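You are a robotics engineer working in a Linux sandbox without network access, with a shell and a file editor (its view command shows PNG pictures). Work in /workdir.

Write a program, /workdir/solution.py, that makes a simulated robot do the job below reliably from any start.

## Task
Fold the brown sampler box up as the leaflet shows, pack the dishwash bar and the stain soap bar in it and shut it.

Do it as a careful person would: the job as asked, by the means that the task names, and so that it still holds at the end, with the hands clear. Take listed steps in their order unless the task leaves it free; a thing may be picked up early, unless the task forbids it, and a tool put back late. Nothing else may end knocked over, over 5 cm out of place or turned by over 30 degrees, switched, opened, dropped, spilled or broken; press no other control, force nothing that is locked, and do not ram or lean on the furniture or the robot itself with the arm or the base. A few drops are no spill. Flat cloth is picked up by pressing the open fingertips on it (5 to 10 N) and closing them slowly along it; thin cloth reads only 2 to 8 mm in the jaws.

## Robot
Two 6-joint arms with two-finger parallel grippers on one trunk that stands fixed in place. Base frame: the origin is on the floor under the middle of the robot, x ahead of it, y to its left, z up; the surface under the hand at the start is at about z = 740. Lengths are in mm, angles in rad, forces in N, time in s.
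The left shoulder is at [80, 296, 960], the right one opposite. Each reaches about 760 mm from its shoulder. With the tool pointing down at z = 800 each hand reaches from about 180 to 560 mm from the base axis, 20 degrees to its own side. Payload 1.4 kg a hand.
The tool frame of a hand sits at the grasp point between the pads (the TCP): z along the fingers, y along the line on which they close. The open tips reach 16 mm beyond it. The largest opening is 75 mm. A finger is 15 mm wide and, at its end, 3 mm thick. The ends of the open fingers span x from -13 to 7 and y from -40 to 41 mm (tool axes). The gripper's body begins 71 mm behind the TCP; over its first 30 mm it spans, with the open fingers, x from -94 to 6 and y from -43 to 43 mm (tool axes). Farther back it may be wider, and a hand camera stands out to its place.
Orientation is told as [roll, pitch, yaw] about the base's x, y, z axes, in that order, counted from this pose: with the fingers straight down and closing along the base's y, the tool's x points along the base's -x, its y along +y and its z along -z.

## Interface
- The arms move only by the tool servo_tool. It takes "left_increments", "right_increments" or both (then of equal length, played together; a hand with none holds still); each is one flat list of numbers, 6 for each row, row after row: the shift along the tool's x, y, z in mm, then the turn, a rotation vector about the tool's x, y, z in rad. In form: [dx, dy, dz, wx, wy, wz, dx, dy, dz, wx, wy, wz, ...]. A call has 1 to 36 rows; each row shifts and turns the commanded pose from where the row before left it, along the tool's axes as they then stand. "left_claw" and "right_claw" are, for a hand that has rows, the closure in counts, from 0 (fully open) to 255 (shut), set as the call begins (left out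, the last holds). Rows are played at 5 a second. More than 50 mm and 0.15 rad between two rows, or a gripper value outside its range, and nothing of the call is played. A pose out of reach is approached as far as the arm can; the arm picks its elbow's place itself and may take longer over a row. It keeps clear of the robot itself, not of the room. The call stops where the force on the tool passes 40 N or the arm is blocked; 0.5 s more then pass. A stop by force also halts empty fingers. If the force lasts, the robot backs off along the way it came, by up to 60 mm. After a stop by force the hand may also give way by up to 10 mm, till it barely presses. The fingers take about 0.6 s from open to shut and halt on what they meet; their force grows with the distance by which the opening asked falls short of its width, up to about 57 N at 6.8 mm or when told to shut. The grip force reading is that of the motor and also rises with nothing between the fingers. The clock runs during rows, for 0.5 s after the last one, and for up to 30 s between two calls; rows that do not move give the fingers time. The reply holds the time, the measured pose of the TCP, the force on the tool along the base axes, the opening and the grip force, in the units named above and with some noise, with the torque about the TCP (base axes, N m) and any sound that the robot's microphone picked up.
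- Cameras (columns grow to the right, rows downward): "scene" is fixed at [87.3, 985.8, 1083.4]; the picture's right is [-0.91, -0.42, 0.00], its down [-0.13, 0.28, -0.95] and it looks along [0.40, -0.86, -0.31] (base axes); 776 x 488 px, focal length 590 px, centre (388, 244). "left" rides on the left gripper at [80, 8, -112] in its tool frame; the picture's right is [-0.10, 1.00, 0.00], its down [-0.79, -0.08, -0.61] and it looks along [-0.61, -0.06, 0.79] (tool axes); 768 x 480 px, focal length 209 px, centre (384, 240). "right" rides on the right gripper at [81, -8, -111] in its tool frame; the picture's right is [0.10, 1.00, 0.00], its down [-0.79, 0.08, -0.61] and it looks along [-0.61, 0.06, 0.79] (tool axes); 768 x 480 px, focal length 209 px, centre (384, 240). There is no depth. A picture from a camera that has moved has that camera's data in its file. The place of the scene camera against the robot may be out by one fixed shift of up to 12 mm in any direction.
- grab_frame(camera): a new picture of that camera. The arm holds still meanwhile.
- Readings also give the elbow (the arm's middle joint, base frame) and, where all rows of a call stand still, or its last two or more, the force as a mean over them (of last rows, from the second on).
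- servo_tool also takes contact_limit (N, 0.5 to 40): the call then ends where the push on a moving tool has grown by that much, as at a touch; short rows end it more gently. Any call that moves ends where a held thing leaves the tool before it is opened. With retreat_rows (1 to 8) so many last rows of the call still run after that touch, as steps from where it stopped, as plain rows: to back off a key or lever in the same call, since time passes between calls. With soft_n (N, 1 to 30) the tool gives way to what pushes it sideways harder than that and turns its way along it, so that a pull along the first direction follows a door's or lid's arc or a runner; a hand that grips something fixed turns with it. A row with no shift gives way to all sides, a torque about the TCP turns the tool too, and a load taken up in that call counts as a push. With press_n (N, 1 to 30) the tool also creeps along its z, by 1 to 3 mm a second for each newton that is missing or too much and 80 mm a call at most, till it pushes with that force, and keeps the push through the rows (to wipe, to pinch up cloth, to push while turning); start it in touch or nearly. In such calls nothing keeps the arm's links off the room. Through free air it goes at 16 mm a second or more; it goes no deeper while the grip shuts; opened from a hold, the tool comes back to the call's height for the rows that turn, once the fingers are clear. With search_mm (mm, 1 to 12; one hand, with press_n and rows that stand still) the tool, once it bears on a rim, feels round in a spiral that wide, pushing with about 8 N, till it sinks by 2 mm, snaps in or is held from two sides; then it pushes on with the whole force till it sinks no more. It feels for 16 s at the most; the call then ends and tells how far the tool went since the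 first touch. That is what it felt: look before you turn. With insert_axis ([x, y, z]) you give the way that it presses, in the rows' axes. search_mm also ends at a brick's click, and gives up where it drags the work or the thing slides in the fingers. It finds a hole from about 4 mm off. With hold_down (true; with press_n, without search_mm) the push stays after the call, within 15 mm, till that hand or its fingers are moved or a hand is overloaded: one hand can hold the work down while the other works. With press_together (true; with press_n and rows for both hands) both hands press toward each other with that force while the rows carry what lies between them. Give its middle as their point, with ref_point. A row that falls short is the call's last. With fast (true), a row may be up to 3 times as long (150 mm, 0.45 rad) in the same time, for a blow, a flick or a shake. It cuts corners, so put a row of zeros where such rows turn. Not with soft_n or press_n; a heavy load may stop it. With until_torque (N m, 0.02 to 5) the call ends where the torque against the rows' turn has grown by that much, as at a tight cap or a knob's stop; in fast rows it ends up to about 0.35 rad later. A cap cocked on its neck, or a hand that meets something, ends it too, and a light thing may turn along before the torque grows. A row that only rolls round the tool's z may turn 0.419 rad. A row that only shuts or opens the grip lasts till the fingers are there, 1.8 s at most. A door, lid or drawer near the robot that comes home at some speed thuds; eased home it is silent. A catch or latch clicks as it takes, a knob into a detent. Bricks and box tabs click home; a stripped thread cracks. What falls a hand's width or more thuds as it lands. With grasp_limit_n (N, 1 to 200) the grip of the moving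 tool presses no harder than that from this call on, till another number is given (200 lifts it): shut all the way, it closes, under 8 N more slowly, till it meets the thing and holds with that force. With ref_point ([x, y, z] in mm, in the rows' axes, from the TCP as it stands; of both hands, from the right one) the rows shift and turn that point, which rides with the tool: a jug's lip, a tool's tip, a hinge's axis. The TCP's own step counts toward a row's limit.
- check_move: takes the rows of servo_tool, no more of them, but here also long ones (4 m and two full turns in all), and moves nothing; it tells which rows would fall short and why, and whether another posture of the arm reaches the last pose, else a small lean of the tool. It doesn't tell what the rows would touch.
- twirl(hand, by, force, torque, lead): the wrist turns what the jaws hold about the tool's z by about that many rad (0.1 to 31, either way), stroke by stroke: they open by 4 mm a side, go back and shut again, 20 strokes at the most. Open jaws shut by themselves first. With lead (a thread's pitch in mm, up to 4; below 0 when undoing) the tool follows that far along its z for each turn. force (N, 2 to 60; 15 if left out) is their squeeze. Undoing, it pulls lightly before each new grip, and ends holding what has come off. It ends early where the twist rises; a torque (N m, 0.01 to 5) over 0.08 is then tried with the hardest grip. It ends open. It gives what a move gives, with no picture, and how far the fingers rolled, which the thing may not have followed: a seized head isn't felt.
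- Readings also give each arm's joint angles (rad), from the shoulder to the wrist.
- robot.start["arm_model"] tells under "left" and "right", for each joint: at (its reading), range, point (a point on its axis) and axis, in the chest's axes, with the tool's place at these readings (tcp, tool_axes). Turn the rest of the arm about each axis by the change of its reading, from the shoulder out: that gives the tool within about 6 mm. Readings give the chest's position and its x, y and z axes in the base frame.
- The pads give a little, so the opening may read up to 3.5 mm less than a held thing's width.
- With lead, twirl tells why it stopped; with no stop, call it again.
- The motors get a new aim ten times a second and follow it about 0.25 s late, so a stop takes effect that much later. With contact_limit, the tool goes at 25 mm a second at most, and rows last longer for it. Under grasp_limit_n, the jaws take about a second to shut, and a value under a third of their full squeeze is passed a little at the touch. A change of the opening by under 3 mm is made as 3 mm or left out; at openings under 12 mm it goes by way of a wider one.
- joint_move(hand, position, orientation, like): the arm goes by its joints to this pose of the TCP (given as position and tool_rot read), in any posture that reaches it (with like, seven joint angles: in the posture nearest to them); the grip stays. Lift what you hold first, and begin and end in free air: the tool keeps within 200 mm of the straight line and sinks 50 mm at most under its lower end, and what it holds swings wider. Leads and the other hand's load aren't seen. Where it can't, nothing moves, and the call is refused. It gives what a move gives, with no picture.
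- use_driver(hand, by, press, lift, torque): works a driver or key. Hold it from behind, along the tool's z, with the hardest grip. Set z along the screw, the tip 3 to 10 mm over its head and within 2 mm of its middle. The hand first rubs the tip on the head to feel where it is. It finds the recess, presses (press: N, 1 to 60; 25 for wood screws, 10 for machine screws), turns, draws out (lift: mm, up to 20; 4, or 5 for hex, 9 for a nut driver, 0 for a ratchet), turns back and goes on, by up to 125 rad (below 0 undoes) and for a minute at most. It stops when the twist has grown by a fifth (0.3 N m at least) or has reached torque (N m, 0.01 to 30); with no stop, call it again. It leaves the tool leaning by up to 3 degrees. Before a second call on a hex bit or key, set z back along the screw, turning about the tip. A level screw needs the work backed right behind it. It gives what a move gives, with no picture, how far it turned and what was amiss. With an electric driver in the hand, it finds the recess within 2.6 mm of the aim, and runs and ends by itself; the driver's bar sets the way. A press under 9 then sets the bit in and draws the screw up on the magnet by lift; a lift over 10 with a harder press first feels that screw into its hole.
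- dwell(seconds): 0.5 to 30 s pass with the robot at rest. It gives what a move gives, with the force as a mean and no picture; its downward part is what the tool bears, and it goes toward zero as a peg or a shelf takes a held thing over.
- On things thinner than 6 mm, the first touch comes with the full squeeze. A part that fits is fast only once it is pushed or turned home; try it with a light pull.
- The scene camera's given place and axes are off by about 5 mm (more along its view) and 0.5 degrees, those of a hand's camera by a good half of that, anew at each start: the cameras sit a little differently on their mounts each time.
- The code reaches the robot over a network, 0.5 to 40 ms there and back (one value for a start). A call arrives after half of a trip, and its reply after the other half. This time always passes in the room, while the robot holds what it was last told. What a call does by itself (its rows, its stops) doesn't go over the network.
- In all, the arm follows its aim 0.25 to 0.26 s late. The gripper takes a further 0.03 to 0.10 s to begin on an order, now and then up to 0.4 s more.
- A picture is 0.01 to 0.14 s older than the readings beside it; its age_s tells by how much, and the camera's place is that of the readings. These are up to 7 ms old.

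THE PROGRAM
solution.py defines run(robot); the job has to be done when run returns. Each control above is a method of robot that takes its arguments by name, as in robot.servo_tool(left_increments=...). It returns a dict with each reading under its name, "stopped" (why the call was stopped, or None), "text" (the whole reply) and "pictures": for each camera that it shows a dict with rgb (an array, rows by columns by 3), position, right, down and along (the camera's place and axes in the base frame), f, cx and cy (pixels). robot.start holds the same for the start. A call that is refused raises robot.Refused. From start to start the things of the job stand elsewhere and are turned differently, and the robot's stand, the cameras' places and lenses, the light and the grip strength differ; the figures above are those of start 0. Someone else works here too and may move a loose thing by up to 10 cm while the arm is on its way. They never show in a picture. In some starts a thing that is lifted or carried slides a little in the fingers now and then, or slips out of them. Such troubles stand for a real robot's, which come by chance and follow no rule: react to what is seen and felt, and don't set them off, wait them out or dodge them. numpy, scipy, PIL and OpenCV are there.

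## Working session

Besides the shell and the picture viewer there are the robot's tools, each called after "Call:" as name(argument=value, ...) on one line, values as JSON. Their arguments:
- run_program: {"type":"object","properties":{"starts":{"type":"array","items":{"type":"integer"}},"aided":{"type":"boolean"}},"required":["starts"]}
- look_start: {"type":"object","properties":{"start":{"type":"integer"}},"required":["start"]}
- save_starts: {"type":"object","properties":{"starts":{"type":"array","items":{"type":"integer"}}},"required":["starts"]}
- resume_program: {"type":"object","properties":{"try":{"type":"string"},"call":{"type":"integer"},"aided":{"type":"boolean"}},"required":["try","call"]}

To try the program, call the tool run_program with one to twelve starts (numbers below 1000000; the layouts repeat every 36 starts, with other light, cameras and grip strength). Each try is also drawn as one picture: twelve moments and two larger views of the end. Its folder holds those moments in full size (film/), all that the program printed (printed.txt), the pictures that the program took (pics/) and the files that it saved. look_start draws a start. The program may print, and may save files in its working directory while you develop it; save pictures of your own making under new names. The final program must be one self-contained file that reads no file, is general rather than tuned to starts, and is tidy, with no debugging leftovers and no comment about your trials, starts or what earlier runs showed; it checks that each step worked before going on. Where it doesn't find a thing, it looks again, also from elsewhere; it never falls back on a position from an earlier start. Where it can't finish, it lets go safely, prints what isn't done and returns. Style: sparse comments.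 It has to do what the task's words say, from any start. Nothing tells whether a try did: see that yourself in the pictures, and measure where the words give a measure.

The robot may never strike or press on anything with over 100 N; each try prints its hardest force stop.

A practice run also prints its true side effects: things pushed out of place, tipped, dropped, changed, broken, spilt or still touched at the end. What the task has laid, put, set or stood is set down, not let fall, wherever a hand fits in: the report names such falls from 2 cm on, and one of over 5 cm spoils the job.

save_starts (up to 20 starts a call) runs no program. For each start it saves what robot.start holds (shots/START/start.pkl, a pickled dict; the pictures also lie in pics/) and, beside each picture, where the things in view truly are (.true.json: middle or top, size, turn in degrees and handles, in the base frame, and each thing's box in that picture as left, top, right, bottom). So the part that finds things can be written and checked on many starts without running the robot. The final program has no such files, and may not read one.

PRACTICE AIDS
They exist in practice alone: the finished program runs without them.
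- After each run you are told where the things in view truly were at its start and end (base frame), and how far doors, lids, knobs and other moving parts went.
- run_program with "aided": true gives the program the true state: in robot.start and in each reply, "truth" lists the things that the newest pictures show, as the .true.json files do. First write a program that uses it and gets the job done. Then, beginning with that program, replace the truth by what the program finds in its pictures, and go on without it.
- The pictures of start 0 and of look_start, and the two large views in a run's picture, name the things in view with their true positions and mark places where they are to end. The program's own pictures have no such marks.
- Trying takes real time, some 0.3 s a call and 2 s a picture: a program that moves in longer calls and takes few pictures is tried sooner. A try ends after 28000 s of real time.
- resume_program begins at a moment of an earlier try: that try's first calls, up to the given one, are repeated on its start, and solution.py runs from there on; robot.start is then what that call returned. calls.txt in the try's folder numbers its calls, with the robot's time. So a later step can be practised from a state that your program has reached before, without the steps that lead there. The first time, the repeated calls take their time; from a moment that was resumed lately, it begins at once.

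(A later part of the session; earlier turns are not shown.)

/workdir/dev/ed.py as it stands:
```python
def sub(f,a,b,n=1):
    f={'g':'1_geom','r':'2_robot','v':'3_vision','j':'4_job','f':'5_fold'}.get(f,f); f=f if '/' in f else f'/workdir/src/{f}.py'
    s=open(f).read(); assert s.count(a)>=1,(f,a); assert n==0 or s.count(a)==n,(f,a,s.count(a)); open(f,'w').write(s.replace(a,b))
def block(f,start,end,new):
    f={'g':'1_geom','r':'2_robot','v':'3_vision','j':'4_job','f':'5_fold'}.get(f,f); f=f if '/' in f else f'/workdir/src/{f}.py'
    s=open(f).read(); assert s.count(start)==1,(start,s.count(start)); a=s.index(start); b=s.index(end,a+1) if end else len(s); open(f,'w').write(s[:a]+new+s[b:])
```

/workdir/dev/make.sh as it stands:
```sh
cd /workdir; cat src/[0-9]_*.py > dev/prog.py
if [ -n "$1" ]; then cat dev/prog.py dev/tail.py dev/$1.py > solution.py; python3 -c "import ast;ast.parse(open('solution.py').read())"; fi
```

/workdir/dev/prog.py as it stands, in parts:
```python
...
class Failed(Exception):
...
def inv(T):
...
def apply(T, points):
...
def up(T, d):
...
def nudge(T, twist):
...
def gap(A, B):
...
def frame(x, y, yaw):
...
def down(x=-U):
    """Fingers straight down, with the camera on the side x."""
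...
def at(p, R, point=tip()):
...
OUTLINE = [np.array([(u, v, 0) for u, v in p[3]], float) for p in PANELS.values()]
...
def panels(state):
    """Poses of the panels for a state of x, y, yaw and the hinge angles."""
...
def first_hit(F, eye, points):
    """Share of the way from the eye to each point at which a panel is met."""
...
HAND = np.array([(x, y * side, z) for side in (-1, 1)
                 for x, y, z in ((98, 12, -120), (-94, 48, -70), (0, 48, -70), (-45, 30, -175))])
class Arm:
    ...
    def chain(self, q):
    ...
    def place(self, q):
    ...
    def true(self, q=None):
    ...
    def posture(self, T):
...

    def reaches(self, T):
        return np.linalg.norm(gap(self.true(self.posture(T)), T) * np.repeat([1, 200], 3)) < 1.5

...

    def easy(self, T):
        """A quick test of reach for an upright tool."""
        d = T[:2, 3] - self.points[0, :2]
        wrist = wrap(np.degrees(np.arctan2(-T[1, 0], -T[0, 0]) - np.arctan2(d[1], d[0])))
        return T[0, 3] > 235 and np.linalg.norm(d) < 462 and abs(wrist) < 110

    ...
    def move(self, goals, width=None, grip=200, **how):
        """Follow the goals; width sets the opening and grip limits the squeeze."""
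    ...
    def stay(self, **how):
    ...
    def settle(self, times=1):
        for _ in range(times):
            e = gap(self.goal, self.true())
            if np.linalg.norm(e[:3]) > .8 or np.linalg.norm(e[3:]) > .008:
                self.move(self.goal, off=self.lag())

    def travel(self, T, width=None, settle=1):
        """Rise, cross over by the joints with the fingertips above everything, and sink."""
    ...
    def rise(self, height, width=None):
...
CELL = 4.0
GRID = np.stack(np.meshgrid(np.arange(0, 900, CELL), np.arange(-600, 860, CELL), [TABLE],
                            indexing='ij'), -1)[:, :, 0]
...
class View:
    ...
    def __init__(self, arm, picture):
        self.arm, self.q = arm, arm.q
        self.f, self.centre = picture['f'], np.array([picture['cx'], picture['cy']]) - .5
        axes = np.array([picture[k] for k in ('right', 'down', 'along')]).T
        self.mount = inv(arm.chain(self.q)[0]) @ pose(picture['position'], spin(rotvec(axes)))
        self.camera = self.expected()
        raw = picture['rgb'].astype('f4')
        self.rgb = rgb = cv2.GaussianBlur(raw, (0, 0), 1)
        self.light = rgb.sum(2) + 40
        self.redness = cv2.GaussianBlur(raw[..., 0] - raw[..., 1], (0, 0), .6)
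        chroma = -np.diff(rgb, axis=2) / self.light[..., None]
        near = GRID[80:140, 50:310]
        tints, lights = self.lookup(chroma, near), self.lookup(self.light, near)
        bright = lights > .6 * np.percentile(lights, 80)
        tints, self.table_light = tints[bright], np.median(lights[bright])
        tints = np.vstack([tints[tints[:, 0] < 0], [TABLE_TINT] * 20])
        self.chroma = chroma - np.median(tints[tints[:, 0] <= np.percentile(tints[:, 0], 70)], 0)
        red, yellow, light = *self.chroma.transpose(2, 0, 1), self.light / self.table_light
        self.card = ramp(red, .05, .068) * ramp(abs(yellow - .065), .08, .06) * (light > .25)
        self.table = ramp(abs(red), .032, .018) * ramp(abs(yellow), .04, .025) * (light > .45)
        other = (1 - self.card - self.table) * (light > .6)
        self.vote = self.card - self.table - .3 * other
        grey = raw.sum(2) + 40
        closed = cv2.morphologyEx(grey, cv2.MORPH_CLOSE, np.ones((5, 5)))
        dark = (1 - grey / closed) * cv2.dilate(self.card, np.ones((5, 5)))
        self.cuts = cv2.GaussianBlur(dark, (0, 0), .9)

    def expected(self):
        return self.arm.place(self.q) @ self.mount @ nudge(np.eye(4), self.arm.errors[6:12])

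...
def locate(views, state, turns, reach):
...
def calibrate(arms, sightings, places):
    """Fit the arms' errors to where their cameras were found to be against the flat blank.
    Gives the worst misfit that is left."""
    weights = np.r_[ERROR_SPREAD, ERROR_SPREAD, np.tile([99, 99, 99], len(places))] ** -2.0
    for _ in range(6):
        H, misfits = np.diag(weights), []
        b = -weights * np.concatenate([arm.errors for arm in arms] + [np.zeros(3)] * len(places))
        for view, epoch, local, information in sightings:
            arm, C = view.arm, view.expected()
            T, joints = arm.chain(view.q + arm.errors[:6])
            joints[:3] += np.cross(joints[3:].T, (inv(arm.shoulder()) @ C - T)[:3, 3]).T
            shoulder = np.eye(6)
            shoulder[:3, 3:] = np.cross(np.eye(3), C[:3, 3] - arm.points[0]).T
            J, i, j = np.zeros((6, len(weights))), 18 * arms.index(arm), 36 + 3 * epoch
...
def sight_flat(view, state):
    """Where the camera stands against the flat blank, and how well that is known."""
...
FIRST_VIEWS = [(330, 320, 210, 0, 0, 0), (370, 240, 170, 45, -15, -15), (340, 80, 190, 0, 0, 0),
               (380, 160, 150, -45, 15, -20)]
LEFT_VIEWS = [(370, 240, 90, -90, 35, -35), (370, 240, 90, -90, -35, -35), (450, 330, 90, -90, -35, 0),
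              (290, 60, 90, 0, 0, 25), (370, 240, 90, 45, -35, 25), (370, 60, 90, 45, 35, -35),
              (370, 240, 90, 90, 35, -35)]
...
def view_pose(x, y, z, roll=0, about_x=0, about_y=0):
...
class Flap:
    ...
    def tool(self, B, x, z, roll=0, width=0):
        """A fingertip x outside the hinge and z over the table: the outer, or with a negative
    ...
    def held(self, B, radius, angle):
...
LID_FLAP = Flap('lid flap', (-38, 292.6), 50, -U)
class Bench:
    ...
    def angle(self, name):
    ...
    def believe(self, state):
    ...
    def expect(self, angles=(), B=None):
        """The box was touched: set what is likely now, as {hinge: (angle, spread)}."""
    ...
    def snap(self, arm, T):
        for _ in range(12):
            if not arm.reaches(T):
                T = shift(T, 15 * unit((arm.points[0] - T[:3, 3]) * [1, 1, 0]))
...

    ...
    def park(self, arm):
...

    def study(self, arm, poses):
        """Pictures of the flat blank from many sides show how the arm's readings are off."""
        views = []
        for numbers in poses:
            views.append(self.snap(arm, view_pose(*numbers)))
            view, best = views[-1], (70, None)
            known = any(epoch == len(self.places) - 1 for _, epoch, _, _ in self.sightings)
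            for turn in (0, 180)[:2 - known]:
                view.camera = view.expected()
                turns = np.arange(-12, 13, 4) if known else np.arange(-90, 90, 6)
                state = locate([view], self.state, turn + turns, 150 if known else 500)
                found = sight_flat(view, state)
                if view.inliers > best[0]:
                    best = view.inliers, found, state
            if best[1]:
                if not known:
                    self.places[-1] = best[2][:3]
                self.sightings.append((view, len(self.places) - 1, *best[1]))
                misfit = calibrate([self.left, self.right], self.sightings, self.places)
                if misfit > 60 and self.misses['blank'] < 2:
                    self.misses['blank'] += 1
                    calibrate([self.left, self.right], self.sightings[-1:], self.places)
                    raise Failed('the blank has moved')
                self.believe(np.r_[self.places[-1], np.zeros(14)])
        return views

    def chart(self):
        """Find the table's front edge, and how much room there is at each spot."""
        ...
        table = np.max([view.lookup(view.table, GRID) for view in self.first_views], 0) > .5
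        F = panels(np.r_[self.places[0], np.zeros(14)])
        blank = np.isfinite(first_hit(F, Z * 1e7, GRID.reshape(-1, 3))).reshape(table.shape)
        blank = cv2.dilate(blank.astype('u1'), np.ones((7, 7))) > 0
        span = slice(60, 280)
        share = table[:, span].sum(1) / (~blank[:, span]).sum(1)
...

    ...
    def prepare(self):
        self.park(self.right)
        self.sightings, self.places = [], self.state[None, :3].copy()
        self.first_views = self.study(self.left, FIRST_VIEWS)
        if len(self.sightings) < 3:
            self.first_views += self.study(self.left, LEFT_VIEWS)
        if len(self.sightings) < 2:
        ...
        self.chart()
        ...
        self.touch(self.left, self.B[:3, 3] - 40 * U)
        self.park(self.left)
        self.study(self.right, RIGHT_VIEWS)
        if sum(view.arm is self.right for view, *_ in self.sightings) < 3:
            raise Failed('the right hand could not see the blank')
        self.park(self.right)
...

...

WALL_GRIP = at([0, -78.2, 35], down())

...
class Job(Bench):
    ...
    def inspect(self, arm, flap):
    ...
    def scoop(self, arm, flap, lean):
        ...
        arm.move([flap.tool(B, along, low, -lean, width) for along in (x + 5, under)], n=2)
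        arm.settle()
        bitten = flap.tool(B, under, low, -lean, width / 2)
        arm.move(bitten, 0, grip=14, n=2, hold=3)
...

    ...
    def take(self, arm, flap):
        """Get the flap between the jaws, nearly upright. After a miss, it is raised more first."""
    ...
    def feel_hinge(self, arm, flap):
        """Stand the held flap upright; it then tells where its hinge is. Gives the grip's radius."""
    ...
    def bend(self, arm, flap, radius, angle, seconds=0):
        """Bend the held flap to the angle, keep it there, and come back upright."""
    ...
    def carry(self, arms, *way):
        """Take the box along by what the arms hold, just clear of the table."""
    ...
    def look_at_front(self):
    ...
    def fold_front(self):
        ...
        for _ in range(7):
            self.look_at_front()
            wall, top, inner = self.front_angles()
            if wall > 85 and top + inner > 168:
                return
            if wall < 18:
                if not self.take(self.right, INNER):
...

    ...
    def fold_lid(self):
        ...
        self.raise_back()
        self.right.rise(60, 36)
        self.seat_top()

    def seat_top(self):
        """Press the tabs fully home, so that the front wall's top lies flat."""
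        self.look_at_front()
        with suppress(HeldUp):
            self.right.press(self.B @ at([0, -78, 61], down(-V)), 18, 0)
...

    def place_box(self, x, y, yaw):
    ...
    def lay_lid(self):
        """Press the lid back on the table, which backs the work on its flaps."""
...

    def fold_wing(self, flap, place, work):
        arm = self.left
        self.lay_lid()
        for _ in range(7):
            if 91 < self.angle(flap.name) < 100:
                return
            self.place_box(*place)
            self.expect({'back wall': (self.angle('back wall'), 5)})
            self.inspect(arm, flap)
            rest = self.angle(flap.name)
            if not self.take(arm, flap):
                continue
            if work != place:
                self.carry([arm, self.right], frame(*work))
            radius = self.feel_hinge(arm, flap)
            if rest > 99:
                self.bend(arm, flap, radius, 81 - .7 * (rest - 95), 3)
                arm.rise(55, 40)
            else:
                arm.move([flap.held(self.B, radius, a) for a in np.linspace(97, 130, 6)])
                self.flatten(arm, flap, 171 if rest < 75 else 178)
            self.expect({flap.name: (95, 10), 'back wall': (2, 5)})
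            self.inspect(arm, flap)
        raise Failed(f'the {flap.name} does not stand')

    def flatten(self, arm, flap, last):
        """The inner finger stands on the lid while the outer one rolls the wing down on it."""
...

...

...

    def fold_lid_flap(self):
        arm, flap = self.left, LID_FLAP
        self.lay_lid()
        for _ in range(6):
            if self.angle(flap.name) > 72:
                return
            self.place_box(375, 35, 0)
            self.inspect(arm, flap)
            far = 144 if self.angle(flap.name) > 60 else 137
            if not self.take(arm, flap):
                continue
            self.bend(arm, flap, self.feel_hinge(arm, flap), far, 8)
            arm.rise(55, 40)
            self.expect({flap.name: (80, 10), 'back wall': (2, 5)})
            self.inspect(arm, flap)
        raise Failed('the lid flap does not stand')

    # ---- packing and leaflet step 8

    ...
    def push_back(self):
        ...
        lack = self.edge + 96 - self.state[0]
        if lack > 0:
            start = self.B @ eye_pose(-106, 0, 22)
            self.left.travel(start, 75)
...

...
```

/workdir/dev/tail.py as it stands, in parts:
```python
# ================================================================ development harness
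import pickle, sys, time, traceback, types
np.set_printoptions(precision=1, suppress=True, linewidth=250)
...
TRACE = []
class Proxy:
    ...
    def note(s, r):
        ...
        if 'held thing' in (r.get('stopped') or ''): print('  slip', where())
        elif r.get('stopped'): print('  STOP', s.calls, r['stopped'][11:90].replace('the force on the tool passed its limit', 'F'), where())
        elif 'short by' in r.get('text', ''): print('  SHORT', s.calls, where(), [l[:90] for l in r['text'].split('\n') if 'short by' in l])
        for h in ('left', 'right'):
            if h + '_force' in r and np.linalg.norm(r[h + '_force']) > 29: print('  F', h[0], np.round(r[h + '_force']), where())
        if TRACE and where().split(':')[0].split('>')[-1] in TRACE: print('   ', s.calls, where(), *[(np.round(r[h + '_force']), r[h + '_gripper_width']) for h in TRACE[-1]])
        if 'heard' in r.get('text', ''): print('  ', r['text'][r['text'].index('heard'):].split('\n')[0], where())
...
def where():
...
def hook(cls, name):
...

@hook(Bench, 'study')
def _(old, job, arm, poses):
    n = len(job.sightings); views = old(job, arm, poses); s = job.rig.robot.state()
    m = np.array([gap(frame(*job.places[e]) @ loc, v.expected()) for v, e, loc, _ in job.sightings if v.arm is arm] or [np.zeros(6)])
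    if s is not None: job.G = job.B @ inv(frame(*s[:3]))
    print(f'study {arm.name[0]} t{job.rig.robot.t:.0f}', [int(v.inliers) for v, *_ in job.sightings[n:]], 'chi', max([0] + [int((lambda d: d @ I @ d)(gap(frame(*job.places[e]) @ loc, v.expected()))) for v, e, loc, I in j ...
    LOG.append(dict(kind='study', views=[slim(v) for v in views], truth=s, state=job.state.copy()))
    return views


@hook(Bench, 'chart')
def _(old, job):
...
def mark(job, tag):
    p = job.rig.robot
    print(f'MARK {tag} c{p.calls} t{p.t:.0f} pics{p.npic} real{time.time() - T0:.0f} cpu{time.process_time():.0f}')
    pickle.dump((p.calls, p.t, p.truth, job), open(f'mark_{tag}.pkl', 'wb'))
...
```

```bash
cd /workdir && printf '\n\ndef run(robot): dev_run(robot, chain_)\n' > dev/m1.py && python3 - <<'E'
import sys; sys.path.insert(0,'dev')
from ed import *
# reach
block('r','    def reaches(self, T):','    def easy','''    def camera(self, q, mount):
        return self.place(q) @ mount @ nudge(np.eye(4), self.errors[6:12])

    def reaches(self, T, elbow):
        """In reach with the elbow bent by at least so many rad; a straight arm is unsteady."""
        q = self.posture(T)
        return q[2] > elbow and np.linalg.norm(gap(self.true(q), T) * np.repeat([1, 200], 3)) < 1.5

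    def fits(self, T):
        return self.reaches(T, .6) and apply(T, HAND)[:, 0].min() > 165

''')
sub('r','''            if np.linalg.norm(e[:3]) > .8 or np.linalg.norm(e[3:]) > .008:''','''            if self.load < 22 and (np.linalg.norm(e[:3]) > .8 or np.linalg.norm(e[3:]) > .008):''')
sub('j','if not arm.reaches(T):','if not arm.reaches(T, .8):')
# memory
sub('v','self.rgb = rgb = cv2','rgb = cv2')
sub('v','return self.arm.place(self.q) @ self.mount @ nudge(np.eye(4), self.arm.errors[6:12])','return self.arm.camera(self.q, self.mount)')
sub('v','''        for view, epoch, local, information in sightings:
            arm, C = view.arm, view.expected()
            T, joints = arm.chain(view.q + arm.errors[:6])''','''        for arm, q, mount, epoch, local, information in sightings:
            C = arm.camera(q, mount)
            T, joints = arm.chain(q + arm.errors[:6])''')
sub('v','''        self.chroma = chroma - np.median(tints[tints[:, 0] <= np.percentile(tints[:, 0], 70)], 0)''','''        tint = np.median(tints[tints[:, 0] <= np.percentile(tints[:, 0], 70)], 0)
        self.chroma = chroma - tint.astype('f4')''')
block('j','    def study(self','    def chart','''    def study(self, arm, poses):
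        """Pictures of the flat blank from many sides show how the arm's readings are off."""
        epoch = len(self.places) - 1
        for numbers in poses:
            view, best = self.snap(arm, view_pose(*numbers)), (70, None)
            if epoch == 0:
                self.first_views.append(view)
            known = any(sighting[3] == epoch for sighting in self.sightings)
            for turn in (0, 180)[:2 - known]:
                view.camera = view.expected()
                turns = np.arange(-12, 13, 4) if known else np.arange(-90, 90, 6)
                state = locate([view], self.state, turn + turns, 150 if known else 500)
                found = sight_flat(view, state)
                if view.inliers > best[0]:
                    best = view.inliers, found, state
            if best[1]:
                if not known:
                    self.places[-1] = best[2][:3]
                self.sightings.append((arm, view.q, view.mount, epoch, *best[1]))
                misfit = calibrate([self.left, self.right], self.sightings, self.places)
                if misfit > 60 and self.misses['blank'] < 2:
                    self.misses['blank'] += 1
                    calibrate([self.left, self.right], self.sightings[-1:], self.places)
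                    raise Failed('the blank has moved')
                self.believe(np.r_[self.places[-1], np.zeros(14)])

''')
sub('j','''        F = panels(np.r_[self.places[0], np.zeros(14)])
        blank = np.isfinite(first_hit(F, Z * 1e7, GRID.reshape(-1, 3))).reshape(table.shape)
        blank = cv2.dilate(blank.astype('u1'), np.ones((7, 7))) > 0
''','''        blank = np.zeros(table.shape, 'u1')
        for poly in OUTLINE:
            cells = (apply(frame(*self.places[0]), poly) - GRID[0, 0])[:, 1::-1] / CELL
            cv2.fillConvexPoly(blank, np.round(cells).astype('i4'), 1)
        blank = cv2.dilate(blank, np.ones((6, 6))) > 0
''')
sub('j','''        self.sightings, self.places = [], self.state[None, :3].copy()
        self.first_views = self.study(self.left, FIRST_VIEWS)
        if len(self.sightings) < 3:
            self.first_views += self.study(self.left, LEFT_VIEWS)''','''        self.sightings, self.first_views, self.places = [], [], self.state[None, :3].copy()
        self.study(self.left, FIRST_VIEWS)
        if len(self.sightings) < 3:
            self.study(self.left, LEFT_VIEWS)''')
sub('j','sum(view.arm is self.right for view, *_ in self.sightings)','sum(arm is self.right for arm, *_ in self.sightings)')
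sub('j','blank = cv2.dilate(blank, np.ones((6, 6))) > 0','blank = cv2.dilate(blank, np.ones((7, 7))) > 0')
# scoop
sub('f','''        arm.settle()
        bitten =''','''        if arm.load > 16:
            B = up(B, max(0, arm.true()[2, 3] - arm.goal[2, 3] + 1))
            arm.move(flap.tool(B, under, low, -lean, width))
        arm.settle()
        bitten =''')
# front wall
sub('f','WALL_GRIP = at([0, -78.2, 35], down())','WALL_GRIP = at([0, -78.2, 15], down())')
sub('f','''            if wall > 85 and top + inner > 168:
                return
''','''            if top + inner > 168:
                if wall > 85:
                    return
                self.expect({'front wall': (wall, 10), 'wall top': (50, 15), 'inner wall': (75, 15)})
                continue
''')
sub('f','''        self.park(self.left)
        self.look_at_front()
        self.right.travel(self.B @ WALL_GRIP, 36)
        self.right.stay(width=0, grip=30, hold=4)''','''        self.fold_front()
        self.right.travel(self.B @ WALL_GRIP, 36)
        self.right.stay(width=0, grip=20, hold=4)''')
sub('f','''        self.right.rise(60, 36)
        self.seat_top()''','''        self.right.rise(80, 36)
        self.expect({'front wall': (88, 18)})
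        self.fold_front()
        self.seat_top()''')
sub('f','''        self.look_at_front()
        with suppress(HeldUp):''','''        with suppress(HeldUp):''')
block('f','    def fold_wing(','    def flatten','''    def fold_wing(self, flap, place, work):
        arm = self.left
        self.lay_lid()
        for _ in range(8):
            self.place_box(*place)
            self.expect({'back wall': (self.angle('back wall'), 5)})
            self.inspect(arm, flap)
            rest = self.angle(flap.name)
            if 85 < rest < 101:
                return
            if not self.take(arm, flap):
                continue
            if work != place:
                self.carry([arm, self.right], frame(*work))
            radius = self.feel_hinge(arm, flap)
            if rest > 100:
                self.bend(arm, flap, radius, 81, 3)
                arm.rise(55, 40)
            else:
                arm.move([flap.held(self.B, radius, a) for a in np.linspace(97, 130, 6)])
                self.flatten(arm, flap, 171 if rest < 75 else 175)
            self.expect({flap.name: (95, 10), 'back wall': (2, 5)})
        raise Failed(f'the {flap.name} does not stand')

''')
block('f','    def fold_lid_flap(','    # ---- packing','''    def fold_lid_flap(self):
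        arm, flap = self.left, LID_FLAP
        self.lay_lid()
        for _ in range(7):
            self.place_box(375, 35, 0)
            self.inspect(arm, flap)
            rest = self.angle(flap.name)
            if rest > 72:
                return
            if self.take(arm, flap):
                self.bend(arm, flap, self.feel_hinge(arm, flap), 144 if rest > 60 else 137, 8)
                arm.rise(55, 40)
                self.expect({flap.name: (80, 10), 'back wall': (2, 5)})
        raise Failed('the lid flap does not stand')

''')
sub('f','''        if lack > 0:
            start =''','''        if lack > 9:
            self.park(self.right)
            start =''')
# harness
t='/workdir/dev/tail.py'
block(t,"@hook(Bench, 'study')","@hook(Bench, 'chart')",'''@hook(Bench, 'study')
def _(old, job, arm, poses):
    n = len(job.sightings); old(job, arm, poses); s = job.rig.robot.state()
    if s is not None: job.G = job.B @ inv(frame(*s[:3]))
    print(f'study {arm.name[0]} t{job.rig.robot.t:.0f}', len(job.sightings) - n, '/', len(poses), 'chi', max([0] + [int((lambda d: d @ I @ d)(gap(frame(*job.places[e]) @ loc, a.camera(q, m)))) for a, q, m, e, loc, I in job.sightings]), job.state[:3], '' if s is None else s[:3])


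''')
sub(t,"""        elif r.get('stopped'): print('  STOP', s.calls, r['stopped'][11:90].replace('the force on the tool passed its limit', 'F'), where())""",
"""        elif r.get('stopped'):
            print('  STOP', s.calls, r['stopped'][11:90].replace('the force on the tool passed its limit', 'F'), where())
            print('  F l stop', r['stopped'], 'before', s.prev, 'after', [np.round(r[h + '_force']) for h in ('left', 'right')], np.round(r['left_joint angles'], 2).tolist(), np.round(r['right_joint angles'], 2).tolist())""")
sub(t,"""        if TRACE and""","""        if 'left_force' in r: s.prev = [np.round(r[h + '_force']) for h in ('left', 'right')]
        if TRACE and""")
sub(t,"cpu{time.process_time():.0f}')","cpu{time.process_time():.0f} mem{resource.getrusage(0).ru_maxrss // 1024}')")
sub(t,"import pickle,","import resource, pickle,")
E
sh dev/make.sh m1; python3 dev/dry.py "[(400,150,10,215),(450,200,185,315)]" 7 | tail -20
```

```text
400 150 10 215
 at [400. 150.  10.]
  fold_sides t141 n78 p16 [360.  80.   0.];  fold_ears t296 n162 p44 [375.  70.   0.];  fold_front t382 n221 p56 [370.  50.   0.];  fold_lid t657 n395 p88 [360.  35.   0.];  pack t758 n456 p94 [360.  35.   0.];  shut t795 n474 p98 [360.  35.   0.];  let_go t803 n480 p98 [360.  35.   0.];
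450 200 185 315
 at [ 488.3  273.1 -175. ]
  fold_sides t187 n95 p20 [375.  80.  -0.];  fold_ears t342 n179 p48 [415.  70.   0.];  fold_front t429 n238 p60 [385.  50.   0.];  fold_lid t708 n412 p92 [375.  35.   0.];  pack t805 n473 p98 [375.  35.   0.];  shut t842 n491 p102 [375.  35.   0.];  let_go t850 n497 p102 [375.  35.   0.];
```

Call:
run_program(starts=[16,35,12,30,17,23], aided=true)

```text
start 16: the program ran to its end; ended at 1013 s after 685 calls; force stops 0; side effects: none; picture: runs/057_start16/film.png
truly, at the start (base frame, mm): brown sampler box middle [466.0, 60.0, 741.0], turned 34.0 degrees; dishwash bar middle [423.0, -315.0, 749.0], turned -37.0 degrees; brown sampler box inside top [465.0, 62.0, 743.0], turned 34.0 degrees; stain soap bar middle [607.0, -315.0, 749.0], turned -131.0 degrees; brown sampler box lid flap middle [290.0, 324.0, 741.0], turned to 0.0 degrees (shut 90.0, open 0.0); brown sampler box left front ear middle [429.0, -93.0, 741.0], turned to -0.0 degrees (shut 90.0, open 0.0); brown sampler box right lid wing middle [431.0, 301.0, 741.0], turned to 0.0 degrees (shut 90.0, open 0.0); brown sampler box lid middle [346.0, 240.0, 741.0], turned to 0.0 degrees (shut 90.0, open 0.0); brown sampler box left side middle [369.0, -4.0, 741.0], turned to 0.0 degrees (shut 90.0, open 0.0); brown sampler box left lid wing middle [257.0, 185.0, 741.0], turned to -0.0 degrees (shut 90.0, open 0.0); brown sampler box inner wall middle [563.0, -86.0, 741.0], turned to 0.0 degrees (shut 90.0, open 0.0); brown sampler box wall top middle [545.0, -59.0, 741.0], turned to 0.0 degrees (shut 90.0, open 0.0); brown sampler box front wall middle [527.0, -32.0, 741.0], turned to -0.0 degrees (shut 90.0, open 0.0); brown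 sampler box back wall middle [404.0, 152.0, 741.0], turned to -0.0 degrees (shut 90.0, open 0.0); brown sampler box right back ear middle [502.0, 214.0, 741.0], turned to 0.0 degrees (shut 90.0, open 0.0); brown sampler box left back ear middle [310.0, 86.0, 741.0], turned to 0.0 degrees (shut 90.0, open 0.0)
truly, at the end (base frame, mm): brown sampler box middle [374.0, 45.0, 741.0], turned 7.0 degrees; dishwash bar middle [400.0, 44.0, 752.0], turned 97.0 degrees; brown sampler box inside top [374.0, 47.0, 743.0], turned 7.0 degrees; stain soap bar middle [340.0, 39.0, 752.0], turned -84.0 degrees; brown sampler box left front ear middle [328.0, -40.0, 770.0], turned to 89.6 degrees (shut 90.0, open 0.0); brown sampler box wall top middle [384.0, -33.0, 800.0], turned to 84.8 degrees (shut 90.0, open 0.0); brown sampler box front wall middle [384.0, -36.0, 771.0], turned to 89.5 degrees (shut 90.0, open 0.0); brown sampler box inner wall middle [384.0, -29.0, 771.0], turned to 94.5 degrees (shut 90.0, open 0.0); brown sampler box lid flap middle [383.0, -25.0, 774.0], turned to 87.4 degrees (shut 90.0, open 0.0); brown sampler box back wall middle [364.0, 127.0, 771.0], turned to 87.9 degrees (shut 90.0, open 0.0); brown sampler box left back ear middle [309.0, 116.0, 770.0], turned to 89.7 degrees (shut 90.0, open 0.0); brown sampler box right back ear middle [422.0, 130.0, 771.0], turned to 89.5 degrees (shut 90.0, open 0.0); brown sampler box left side middle [289.0, 35.0, 771.0], turned to 91.3 degrees (shut 90.0, open 0.0); brown sampler box left lid wing middle [293.0, 39.0, 777.0], turned to 92.1 degrees (shut 90.0, open 0.0); brown sampler box lid middle [374.0, 52.0, 799.0], turned to 92.5 degrees (shut 90.0, open 0.0); brown sampler box right lid wing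 middle [453.0, 59.0, 777.0], turned to 96.6 degrees (shut 90.0, open 0.0)
truly, parts that move: brown sampler box lid flap turns from 90 (shut) to 0 (open) degrees: 0 at the start, 0 to 136.4 on the way, 87.4 at the end; brown sampler box left front ear turns from 90 (shut) to 0 (open) degrees: -0 at the start, -26.9 to 172.1 on the way, 89.6 at the end; brown sampler box right lid wing turns from 90 (shut) to 0 (open) degrees: 0 at the start, 0 to 164.9 on the way, 96.6 at the end; brown sampler box lid turns from 90 (shut) to 0 (open) degrees: 0 at the start, -2.5 to 93.4 on the way, 92.5 at the end; brown sampler box left side turns from 90 (shut) to 0 (open) degrees: 0 at the start, 0 to 147.5 on the way, 91.3 at the end; brown sampler box left lid wing turns from 90 (shut) to 0 (open) degrees: -0 at the start, -0 to 157.1 on the way, 92.1 at the end; brown sampler box inner wall turns from 90 (shut) to 0 (open) degrees: 0 at the start, 0 to 128 on the way, 94.5 at the end; brown sampler box wall top turns from 90 (shut) to 0 (open) degrees: 0 at the start, -1.6 to 85 on the way, 84.8 at the end

start 35: the program ran to its end; ended at 1079 s after 742 calls; force stops 2, the hardest at 47 N; side effects: none; picture: runs/057_start35/film.png
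truly, at the start (base frame, mm): brown sampler box middle [483.0, 277.0, 741.0], turned -151.0 degrees; dishwash bar middle [362.0, -193.0, 749.0], turned -86.0 degrees; brown sampler box inside top [484.0, 275.0, 743.0], turned -151.0 degrees; stain soap bar middle [608.0, -176.0, 749.0], turned 162.0 degrees; brown sampler box right side middle [383.0, 220.0, 741.0], turned to -0.0 degrees (shut 90.0, open 0.0); brown sampler box right back ear middle [436.0, 126.0, 741.0], turned to 0.0 degrees (shut 90.0, open 0.0); brown sampler box right front ear middle [330.0, 314.0, 741.0], turned to -0.0 degrees (shut 90.0, open 0.0); brown sampler box back wall middle [538.0, 180.0, 741.0], turned to -0.0 degrees (shut 90.0, open 0.0); brown sampler box front wall middle [429.0, 373.0, 741.0], turned to -0.0 degrees (shut 90.0, open 0.0); brown sampler box wall top middle [413.0, 401.0, 741.0], turned to -0.0 degrees (shut 90.0, open 0.0); brown sampler box inner wall middle [397.0, 429.0, 741.0], turned to 0.0 degrees (shut 90.0, open 0.0); brown sampler box right lid wing middle [500.0, 34.0, 741.0], turned to 0.0 degrees (shut 90.0, open 0.0); brown sampler box left side middle [584.0, 334.0, 741.0], turned to -0.0 degrees (shut 90.0, open 0.0); brown sampler box lid middle [590.0, 88.0, 741.0], turned to 0.0 degrees (shut 90.0, open 0.0); brown sampler box left back ear middle [637.0, 240.0, 741.0], turned to 0.0 degrees (shut 90.0, open 0.0); brown sampler box left front ear middle [531.0, 427.0, 741.0], turned to -0.0 degrees (shut 90.0, open 0.0)
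truly, at the end (base frame, mm): brown sampler box middle [369.0, 39.0, 741.0], turned 0.0 degrees; dishwash bar middle [400.0, 39.0, 752.0], turned -90.0 degrees; brown sampler box inside top [369.0, 40.0, 743.0], turned 0.0 degrees; stain soap bar middle [334.0, 34.0, 752.0], turned -90.0 degrees; brown sampler box wall top middle [370.0, -40.0, 800.0], turned to 87.9 degrees (shut 90.0, open 0.0); brown sampler box front wall middle [370.0, -43.0, 771.0], turned to 89.5 degrees (shut 90.0, open 0.0); brown sampler box inner wall middle [370.0, -36.0, 771.0], turned to 91.4 degrees (shut 90.0, open 0.0); brown sampler box lid flap middle [370.0, -32.0, 774.0], turned to 87.5 degrees (shut 90.0, open 0.0); brown sampler box left back ear middle [312.0, 117.0, 771.0], turned to 89.6 degrees (shut 90.0, open 0.0); brown sampler box back wall middle [369.0, 121.0, 771.0], turned to 87.9 degrees (shut 90.0, open 0.0); brown sampler box right back ear middle [427.0, 117.0, 771.0], turned to 89.5 degrees (shut 90.0, open 0.0); brown sampler box left side middle [283.0, 38.0, 771.0], turned to 89.3 degrees (shut 90.0, open 0.0); brown sampler box left lid wing middle [287.0, 42.0, 777.0], turned to 88.3 degrees (shut 90.0, open 0.0); brown sampler box lid middle [369.0, 46.0, 799.0], turned to 92.3 degrees (shut 90.0, open 0.0); brown sampler box right lid wing middle [449.0, 43.0, 777.0], turned to 96.3 degrees (shut 90.0, open 0.0); brown sampler box right side middle [456.0, 39.0, 771.0], turned to 89.3 degrees (shut 90.0, open 0.0)
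truly, parts that move: brown sampler box right side turns from 90 (shut) to 0 (open) degrees: -0 at the start, -0 to 146 on the way, 89.3 at the end; brown sampler box right back ear turns from 90 (shut) to 0 (open) degrees: 0 at the start, -22.9 to 172.1 on the way, 89.5 at the end; brown sampler box right front ear turns from 90 (shut) to 0 (open) degrees: -0 at the start, -22.6 to 172.1 on the way, 89.6 at the end; brown sampler box back wall turns from 90 (shut) to 0 (open) degrees: -0 at the start, -2.2 to 90.4 on the way, 87.9 at the end; brown sampler box front wall turns from 90 (shut) to 0 (open) degrees: -0 at the start, -0.2 to 90.5 on the way, 89.5 at the end; brown sampler box wall top turns from 90 (shut) to 0 (open) degrees: -0 at the start, -1.4 to 89.2 on the way, 87.9 at the end; brown sampler box inner wall turns from 90 (shut) to 0 (open) degrees: 0 at the start, 0 to 129.2 on the way, 91.4 at the end; brown sampler box right lid wing turns from 90 (shut) to 0 (open) degrees: 0 at the start, 0 to 164.2 on the way, 96.3 at the end

start 12: the program ran to its end; ended at 1042 s after 695 calls; force stops 0; side effects: none; picture: runs/057_start12/film.png
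truly, at the start (base frame, mm): brown sampler box middle [475.0, 403.0, 741.0], turned -12.0 degrees; dishwash bar middle [358.0, -131.0, 749.0], turned 162.0 degrees; brown sampler box inside top [475.0, 404.0, 743.0], turned -12.0 degrees; stain soap bar middle [535.0, -122.0, 749.0], turned 120.0 degrees; brown sampler box left front ear middle [339.0, 321.0, 741.0], turned to -0.0 degrees (shut 90.0, open 0.0); brown sampler box left side middle [361.0, 427.0, 741.0], turned to -0.0 degrees (shut 90.0, open 0.0); brown sampler box front wall middle [452.0, 294.0, 741.0], turned to -0.0 degrees (shut 90.0, open 0.0); brown sampler box wall top middle [445.0, 263.0, 741.0], turned to -0.0 degrees (shut 90.0, open 0.0); brown sampler box inner wall middle [438.0, 231.0, 741.0], turned to 0.0 degrees (shut 90.0, open 0.0); brown sampler box left back ear middle [384.0, 532.0, 741.0], turned to 0.0 degrees (shut 90.0, open 0.0); brown sampler box right front ear middle [565.0, 273.0, 741.0], turned to -0.0 degrees (shut 90.0, open 0.0); brown sampler box back wall middle [498.0, 511.0, 741.0], turned to -0.0 degrees (shut 90.0, open 0.0); brown sampler box right side middle [588.0, 379.0, 741.0], turned to -0.0 degrees (shut 90.0, open 0.0); brown sampler box left lid wing middle [418.0, 639.0, 741.0], turned to 0.0 degrees (shut 90.0, open 0.0); brown sampler box right back ear middle [610.0, 484.0, 741.0], turned to 0.0 degrees (shut 90.0, open 0.0); brown sampler box lid middle [519.0, 614.0, 741.0], turned to 0.0 degrees (shut 90.0, open 0.0)
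truly, at the end (base frame, mm): brown sampler box middle [365.0, 34.0, 741.0], turned 0.0 degrees; dishwash bar middle [397.0, 22.0, 752.0], turned -91.0 degrees; brown sampler box inside top [365.0, 36.0, 743.0], turned 0.0 degrees; stain soap bar middle [331.0, 28.0, 752.0], turned -91.0 degrees; brown sampler box wall top middle [364.0, -44.0, 800.0], turned to 87.5 degrees (shut 90.0, open 0.0); brown sampler box left front ear middle [307.0, -44.0, 771.0], turned to 89.6 degrees (shut 90.0, open 0.0); brown sampler box front wall middle [364.0, -48.0, 771.0], turned to 89.5 degrees (shut 90.0, open 0.0); brown sampler box inner wall middle [364.0, -40.0, 771.0], turned to 91.8 degrees (shut 90.0, open 0.0); brown sampler box lid flap middle [364.0, -36.0, 775.0], turned to 87.6 degrees (shut 90.0, open 0.0); brown sampler box left back ear middle [307.0, 113.0, 771.0], turned to 89.7 degrees (shut 90.0, open 0.0); brown sampler box back wall middle [365.0, 117.0, 771.0], turned to 87.9 degrees (shut 90.0, open 0.0); brown sampler box right back ear middle [422.0, 113.0, 771.0], turned to 89.5 degrees (shut 90.0, open 0.0); brown sampler box left side middle [278.0, 34.0, 771.0], turned to 89.4 degrees (shut 90.0, open 0.0); brown sampler box left lid wing middle [284.0, 38.0, 777.0], turned to 93.4 degrees (shut 90.0, open 0.0); brown sampler box lid middle [365.0, 41.0, 799.0], turned to 92.2 degrees (shut 90.0, open 0.0); brown sampler box right lid wing middle [444.0, 38.0, 777.0], turned to 95.8 degrees (shut 90.0, open 0.0)
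truly, parts that move: brown sampler box left front ear turns from 90 (shut) to 0 (open) degrees: -0 at the start, -26.8 to 172.1 on the way, 89.6 at the end; brown sampler box left side turns from 90 (shut) to 0 (open) degrees: -0 at the start, -0 to 147.5 on the way, 89.4 at the end; brown sampler box front wall turns from 90 (shut) to 0 (open) degrees: -0 at the start, -0.3 to 90.5 on the way, 89.5 at the end; brown sampler box wall top turns from 90 (shut) to 0 (open) degrees: -0 at the start, -0.5 to 88.7 on the way, 87.5 at the end; brown sampler box inner wall turns from 90 (shut) to 0 (open) degrees: 0 at the start, 0 to 129.1 on the way, 91.8 at the end; brown sampler box left back ear turns from 90 (shut) to 0 (open) degrees: 0 at the start, -27.1 to 172.1 on the way, 89.7 at the end; brown sampler box right front ear turns from 90 (shut) to 0 (open) degrees: -0 at the start, -25.5 to 172.1 on the way, 89.6 at the end; brown sampler box back wall turns from 90 (shut) to 0 (open) degrees: -0 at the start, -2.2 to 90.4 on the way, 87.9 at the end

start 30: the program ran to its end; ended at 1152 s after 777 calls; force stops 3, the hardest at 69 N; side effects: none; picture: runs/057_start30/film.png
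truly, at the start (base frame, mm): brown sampler box middle [446.0, 84.0, 741.0], turned 7.0 degrees; dishwash bar middle [375.0, -151.0, 749.0], turned -36.0 degrees; brown sampler box inside top [445.0, 86.0, 743.0], turned 7.0 degrees; stain soap bar middle [582.0, -185.0, 749.0], turned 8.0 degrees; brown sampler box lid flap middle [410.0, 399.0, 741.0], turned to 0.0 degrees (shut 90.0, open 0.0); brown sampler box left lid wing middle [317.0, 291.0, 741.0], turned to 0.0 degrees (shut 90.0, open 0.0); brown sampler box lid middle [421.0, 299.0, 741.0], turned to 0.0 degrees (shut 90.0, open 0.0); brown sampler box left back ear middle [319.0, 178.0, 741.0], turned to 0.0 degrees (shut 90.0, open 0.0); brown sampler box right lid wing middle [524.0, 315.0, 741.0], turned to 0.0 degrees (shut 90.0, open 0.0); brown sampler box back wall middle [433.0, 195.0, 741.0], turned to -0.0 degrees (shut 90.0, open 0.0); brown sampler box right back ear middle [548.0, 204.0, 741.0], turned to 0.0 degrees (shut 90.0, open 0.0); brown sampler box left side middle [331.0, 71.0, 741.0], turned to -0.0 degrees (shut 90.0, open 0.0); trial disinfectant bottle middle [560.0, -705.0, 806.0], turned 40.0 degrees
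truly, at the end (base frame, mm): brown sampler box middle [351.0, 29.0, 741.0], turned -2.0 degrees; dishwash bar middle [382.0, 25.0, 752.0], turned 88.0 degrees; brown sampler box inside top [351.0, 31.0, 743.0], turned -2.0 degrees; stain soap bar middle [316.0, 24.0, 752.0], turned 89.0 degrees; brown sampler box wall top middle [349.0, -49.0, 800.0], turned to 88.6 degrees (shut 90.0, open 0.0); brown sampler box left front ear middle [292.0, -47.0, 770.0], turned to 89.6 degrees (shut 90.0, open 0.0); brown sampler box front wall middle [349.0, -52.0, 771.0], turned to 89.5 degrees (shut 90.0, open 0.0); brown sampler box inner wall middle [349.0, -45.0, 771.0], turned to 90.7 degrees (shut 90.0, open 0.0); brown sampler box lid flap middle [349.0, -41.0, 774.0], turned to 87.4 degrees (shut 90.0, open 0.0); brown sampler box left back ear middle [297.0, 109.0, 770.0], turned to 89.6 degrees (shut 90.0, open 0.0); brown sampler box back wall middle [354.0, 112.0, 771.0], turned to 87.9 degrees (shut 90.0, open 0.0); brown sampler box right back ear middle [411.0, 106.0, 771.0], turned to 89.5 degrees (shut 90.0, open 0.0); brown sampler box lid middle [351.0, 36.0, 799.0], turned to 92.5 degrees (shut 90.0, open 0.0); brown sampler box left side middle [265.0, 32.0, 771.0], turned to 91.3 degrees (shut 90.0, open 0.0); brown sampler box left lid wing middle [270.0, 36.0, 777.0], turned to 93.3 degrees (shut 90.0, open 0.0); brown sampler box right lid wing middle [431.0, 31.0, 777.0], turned to 96.3 degrees (shut 90.0, open 0.0)
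truly, parts that move: brown sampler box lid flap turns from 90 (shut) to 0 (open) degrees: 0 at the start, 0 to 136.2 on the way, 87.4 at the end; brown sampler box left lid wing turns from 90 (shut) to 0 (open) degrees: 0 at the start, 0 to 159 on the way, 93.3 at the end; brown sampler box lid turns from 90 (shut) to 0 (open) degrees: 0 at the start, -2.7 to 93 on the way, 92.5 at the end; brown sampler box left back ear turns from 90 (shut) to 0 (open) degrees: 0 at the start, -19.4 to 172.1 on the way, 89.6 at the end; brown sampler box right lid wing turns from 90 (shut) to 0 (open) degrees: 0 at the start, 0 to 164.4 on the way, 96.3 at the end; brown sampler box back wall turns from 90 (shut) to 0 (open) degrees: -0 at the start, -2.2 to 90.4 on the way, 87.9 at the end; brown sampler box right back ear turns from 90 (shut) to 0 (open) degrees: 0 at the start, -14.8 to 172.1 on the way, 89.5 at the end; brown sampler box left side turns from 90 (shut) to 0 (open) degrees: -0 at the start, -0 to 144.8 on the way, 91.3 at the end

start 17: the program ran to its end; ended at 1307 s after 939 calls; force stops 9, the hardest at 47 N; side effects: none; picture: runs/057_start17/film.png
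truly, at the start (base frame, mm): brown sampler box middle [405.0, -54.0, 741.0], turned 7.0 degrees; dishwash bar middle [375.0, -379.0, 749.0], turned 129.0 degrees; brown sampler box inside top [405.0, -52.0, 743.0], turned 7.0 degrees; stain soap bar middle [530.0, -364.0, 749.0], turned -17.0 degrees; brown sampler box left back ear middle [277.0, 38.0, 741.0], turned to 0.0 degrees (shut 90.0, open 0.0); brown sampler box left side middle [290.0, -68.0, 741.0], turned to -0.0 degrees (shut 90.0, open 0.0); brown sampler box back wall middle [391.0, 56.0, 741.0], turned to -0.0 degrees (shut 90.0, open 0.0); brown sampler box left lid wing middle [274.0, 151.0, 741.0], turned to 0.0 degrees (shut 90.0, open 0.0); brown sampler box lid middle [378.0, 161.0, 741.0], turned to 0.0 degrees (shut 90.0, open 0.0); brown sampler box left front ear middle [304.0, -175.0, 741.0], turned to -0.0 degrees (shut 90.0, open 0.0); brown sampler box right back ear middle [506.0, 67.0, 741.0], turned to 0.0 degrees (shut 90.0, open 0.0); brown sampler box lid flap middle [365.0, 261.0, 741.0], turned to 0.0 degrees (shut 90.0, open 0.0); brown sampler box right lid wing middle [481.0, 177.0, 741.0], turned to 0.0 degrees (shut 90.0, open 0.0); brown sampler box front wall middle [419.0, -164.0, 741.0], turned to -0.0 degrees (shut 90.0, open 0.0); brown sampler box right side middle [520.0, -40.0, 741.0], turned to -0.0 degrees (shut 90.0, open 0.0); brown sampler box wall top middle [423.0, -196.0, 741.0], turned to -0.0 degrees (shut 90.0, open 0.0)
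truly, at the end (base frame, mm): brown sampler box middle [371.0, 28.0, 741.0], turned -1.0 degrees; dishwash bar middle [402.0, 25.0, 752.0], turned -92.0 degrees; brown sampler box inside top [371.0, 30.0, 743.0], turned -1.0 degrees; stain soap bar middle [335.0, 24.0, 752.0], turned 91.0 degrees; brown sampler box wall top middle [370.0, -51.0, 800.0], turned to 87.9 degrees (shut 90.0, open 0.0); brown sampler box left front ear middle [312.0, -50.0, 771.0], turned to 89.6 degrees (shut 90.0, open 0.0); brown sampler box front wall middle [370.0, -54.0, 771.0], turned to 89.5 degrees (shut 90.0, open 0.0); brown sampler box inner wall middle [370.0, -47.0, 771.0], turned to 91.4 degrees (shut 90.0, open 0.0); brown sampler box lid flap middle [370.0, -42.0, 774.0], turned to 87.5 degrees (shut 90.0, open 0.0); brown sampler box left back ear middle [314.0, 107.0, 771.0], turned to 89.7 degrees (shut 90.0, open 0.0); brown sampler box back wall middle [372.0, 111.0, 771.0], turned to 87.9 degrees (shut 90.0, open 0.0); brown sampler box right back ear middle [429.0, 106.0, 771.0], turned to 89.5 degrees (shut 90.0, open 0.0); brown sampler box left side middle [284.0, 29.0, 771.0], turned to 89.4 degrees (shut 90.0, open 0.0); brown sampler box left lid wing middle [288.0, 33.0, 777.0], turned to 88.2 degrees (shut 90.0, open 0.0); brown sampler box lid middle [371.0, 35.0, 799.0], turned to 92.4 degrees (shut 90.0, open 0.0); brown sampler box right lid wing middle [450.0, 31.0, 777.0], turned to 96.3 degrees (shut 90.0, open 0.0)
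truly, parts that move: brown sampler box left back ear turns from 90 (shut) to 0 (open) degrees: 0 at the start, -27.2 to 172.1 on the way, 89.7 at the end; brown sampler box left side turns from 90 (shut) to 0 (open) degrees: -0 at the start, -0 to 147.5 on the way, 89.4 at the end; brown sampler box back wall turns from 90 (shut) to 0 (open) degrees: -0 at the start, -2.2 to 90.4 on the way, 87.9 at the end; brown sampler box left lid wing turns from 90 (shut) to 0 (open) degrees: 0 at the start, 0 to 148.7 on the way, 88.2 at the end; brown sampler box lid turns from 90 (shut) to 0 (open) degrees: 0 at the start, -3.5 to 92.6 on the way, 92.4 at the end; brown sampler box left front ear turns from 90 (shut) to 0 (open) degrees: -0 at the start, -26.9 to 172.1 on the way, 89.6 at the end; brown sampler box right back ear turns from 90 (shut) to 0 (open) degrees: 0 at the start, -23.9 to 172.1 on the way, 89.5 at the end; brown sampler box lid flap turns from 90 (shut) to 0 (open) degrees: 0 at the start, 0 to 136.4 on the way, 87.5 at the end

start 23: the program ran to its end; ended at 1162 s after 813 calls; force stops 1, the hardest at 40 N; side effects: none; picture: runs/057_start23/film.png
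truly, at the start (base frame, mm): brown sampler box middle [390.0, 134.0, 741.0], turned -35.0 degrees; dishwash bar middle [352.0, -268.0, 749.0], turned 16.0 degrees; brown sampler box inside top [391.0, 135.0, 743.0], turned -35.0 degrees; stain soap bar middle [469.0, -246.0, 749.0], turned 31.0 degrees; brown sampler box left front ear middle [234.0, 111.0, 741.0], turned to -0.0 degrees (shut 90.0, open 0.0); brown sampler box front wall middle [327.0, 43.0, 741.0], turned to -0.0 degrees (shut 90.0, open 0.0); brown sampler box wall top middle [309.0, 16.0, 741.0], turned to -0.0 degrees (shut 90.0, open 0.0); brown sampler box inner wall middle [291.0, -10.0, 741.0], turned to 0.0 degrees (shut 90.0, open 0.0); brown sampler box left side middle [295.0, 200.0, 741.0], turned to -0.0 degrees (shut 90.0, open 0.0); brown sampler box right front ear middle [424.0, -20.0, 741.0], turned to -0.0 degrees (shut 90.0, open 0.0); brown sampler box left back ear middle [356.0, 288.0, 741.0], turned to 0.0 degrees (shut 90.0, open 0.0); brown sampler box right side middle [485.0, 68.0, 741.0], turned to -0.0 degrees (shut 90.0, open 0.0); brown sampler box back wall middle [453.0, 225.0, 741.0], turned to -0.0 degrees (shut 90.0, open 0.0); brown sampler box right back ear middle [546.0, 157.0, 741.0], turned to 0.0 degrees (shut 90.0, open 0.0); brown sampler box left lid wing middle [429.0, 374.0, 741.0], turned to 0.0 degrees (shut 90.0, open 0.0); brown sampler box lid middle [513.0, 312.0, 741.0], turned to 0.0 degrees (shut 90.0, open 0.0)
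truly, at the end (base frame, mm): brown sampler box middle [359.0, 41.0, 741.0], turned 1.0 degrees; dishwash bar middle [388.0, 35.0, 752.0], turned 91.0 degrees; brown sampler box inside top [359.0, 42.0, 743.0], turned 1.0 degrees; stain soap bar middle [323.0, 31.0, 752.0], turned 90.0 degrees; brown sampler box wall top middle [360.0, -38.0, 800.0], turned to 89.1 degrees (shut 90.0, open 0.0); brown sampler box left front ear middle [302.0, -38.0, 771.0], turned to 89.6 degrees (shut 90.0, open 0.0); brown sampler box front wall middle [360.0, -41.0, 771.0], turned to 89.5 degrees (shut 90.0, open 0.0); brown sampler box inner wall middle [360.0, -34.0, 771.0], turned to 90.2 degrees (shut 90.0, open 0.0); brown sampler box lid flap middle [360.0, -30.0, 773.0], turned to 87.1 degrees (shut 90.0, open 0.0); brown sampler box left back ear middle [301.0, 118.0, 771.0], turned to 89.5 degrees (shut 90.0, open 0.0); brown sampler box back wall middle [358.0, 123.0, 771.0], turned to 87.9 degrees (shut 90.0, open 0.0); brown sampler box right back ear middle [416.0, 120.0, 771.0], turned to 89.5 degrees (shut 90.0, open 0.0); brown sampler box left side middle [272.0, 40.0, 771.0], turned to 89.4 degrees (shut 90.0, open 0.0); brown sampler box lid middle [359.0, 48.0, 799.0], turned to 92.7 degrees (shut 90.0, open 0.0); brown sampler box left lid wing middle [278.0, 44.0, 776.0], turned to 93.9 degrees (shut 90.0, open 0.0); brown sampler box right lid wing middle [439.0, 45.0, 776.0], turned to 96.0 degrees (shut 90.0, open 0.0)
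truly, parts that move: brown sampler box left front ear turns from 90 (shut) to 0 (open) degrees: -0 at the start, -21.9 to 172.1 on the way, 89.6 at the end; brown sampler box front wall turns from 90 (shut) to 0 (open) degrees: -0 at the start, -0.3 to 90.5 on the way, 89.5 at the end; brown sampler box wall top turns from 90 (shut) to 0 (open) degrees: -0 at the start, -1.1 to 90.5 on the way, 89.1 at the end; brown sampler box inner wall turns from 90 (shut) to 0 (open) degrees: 0 at the start, 0 to 126.9 on the way, 90.2 at the end; brown sampler box left side turns from 90 (shut) to 0 (open) degrees: -0 at the start, -0 to 145.8 on the way, 89.4 at the end; brown sampler box right front ear turns from 90 (shut) to 0 (open) degrees: -0 at the start, -22.6 to 172.1 on the way, 89.6 at the end; brown sampler box left back ear turns from 90 (shut) to 0 (open) degrees: 0 at the start, -22.2 to 172.1 on the way, 89.5 at the end; brown sampler box right side turns from 90 (shut) to 0 (open) degrees: -0 at the start, -0 to 146 on the way, 89.4 at the end
```

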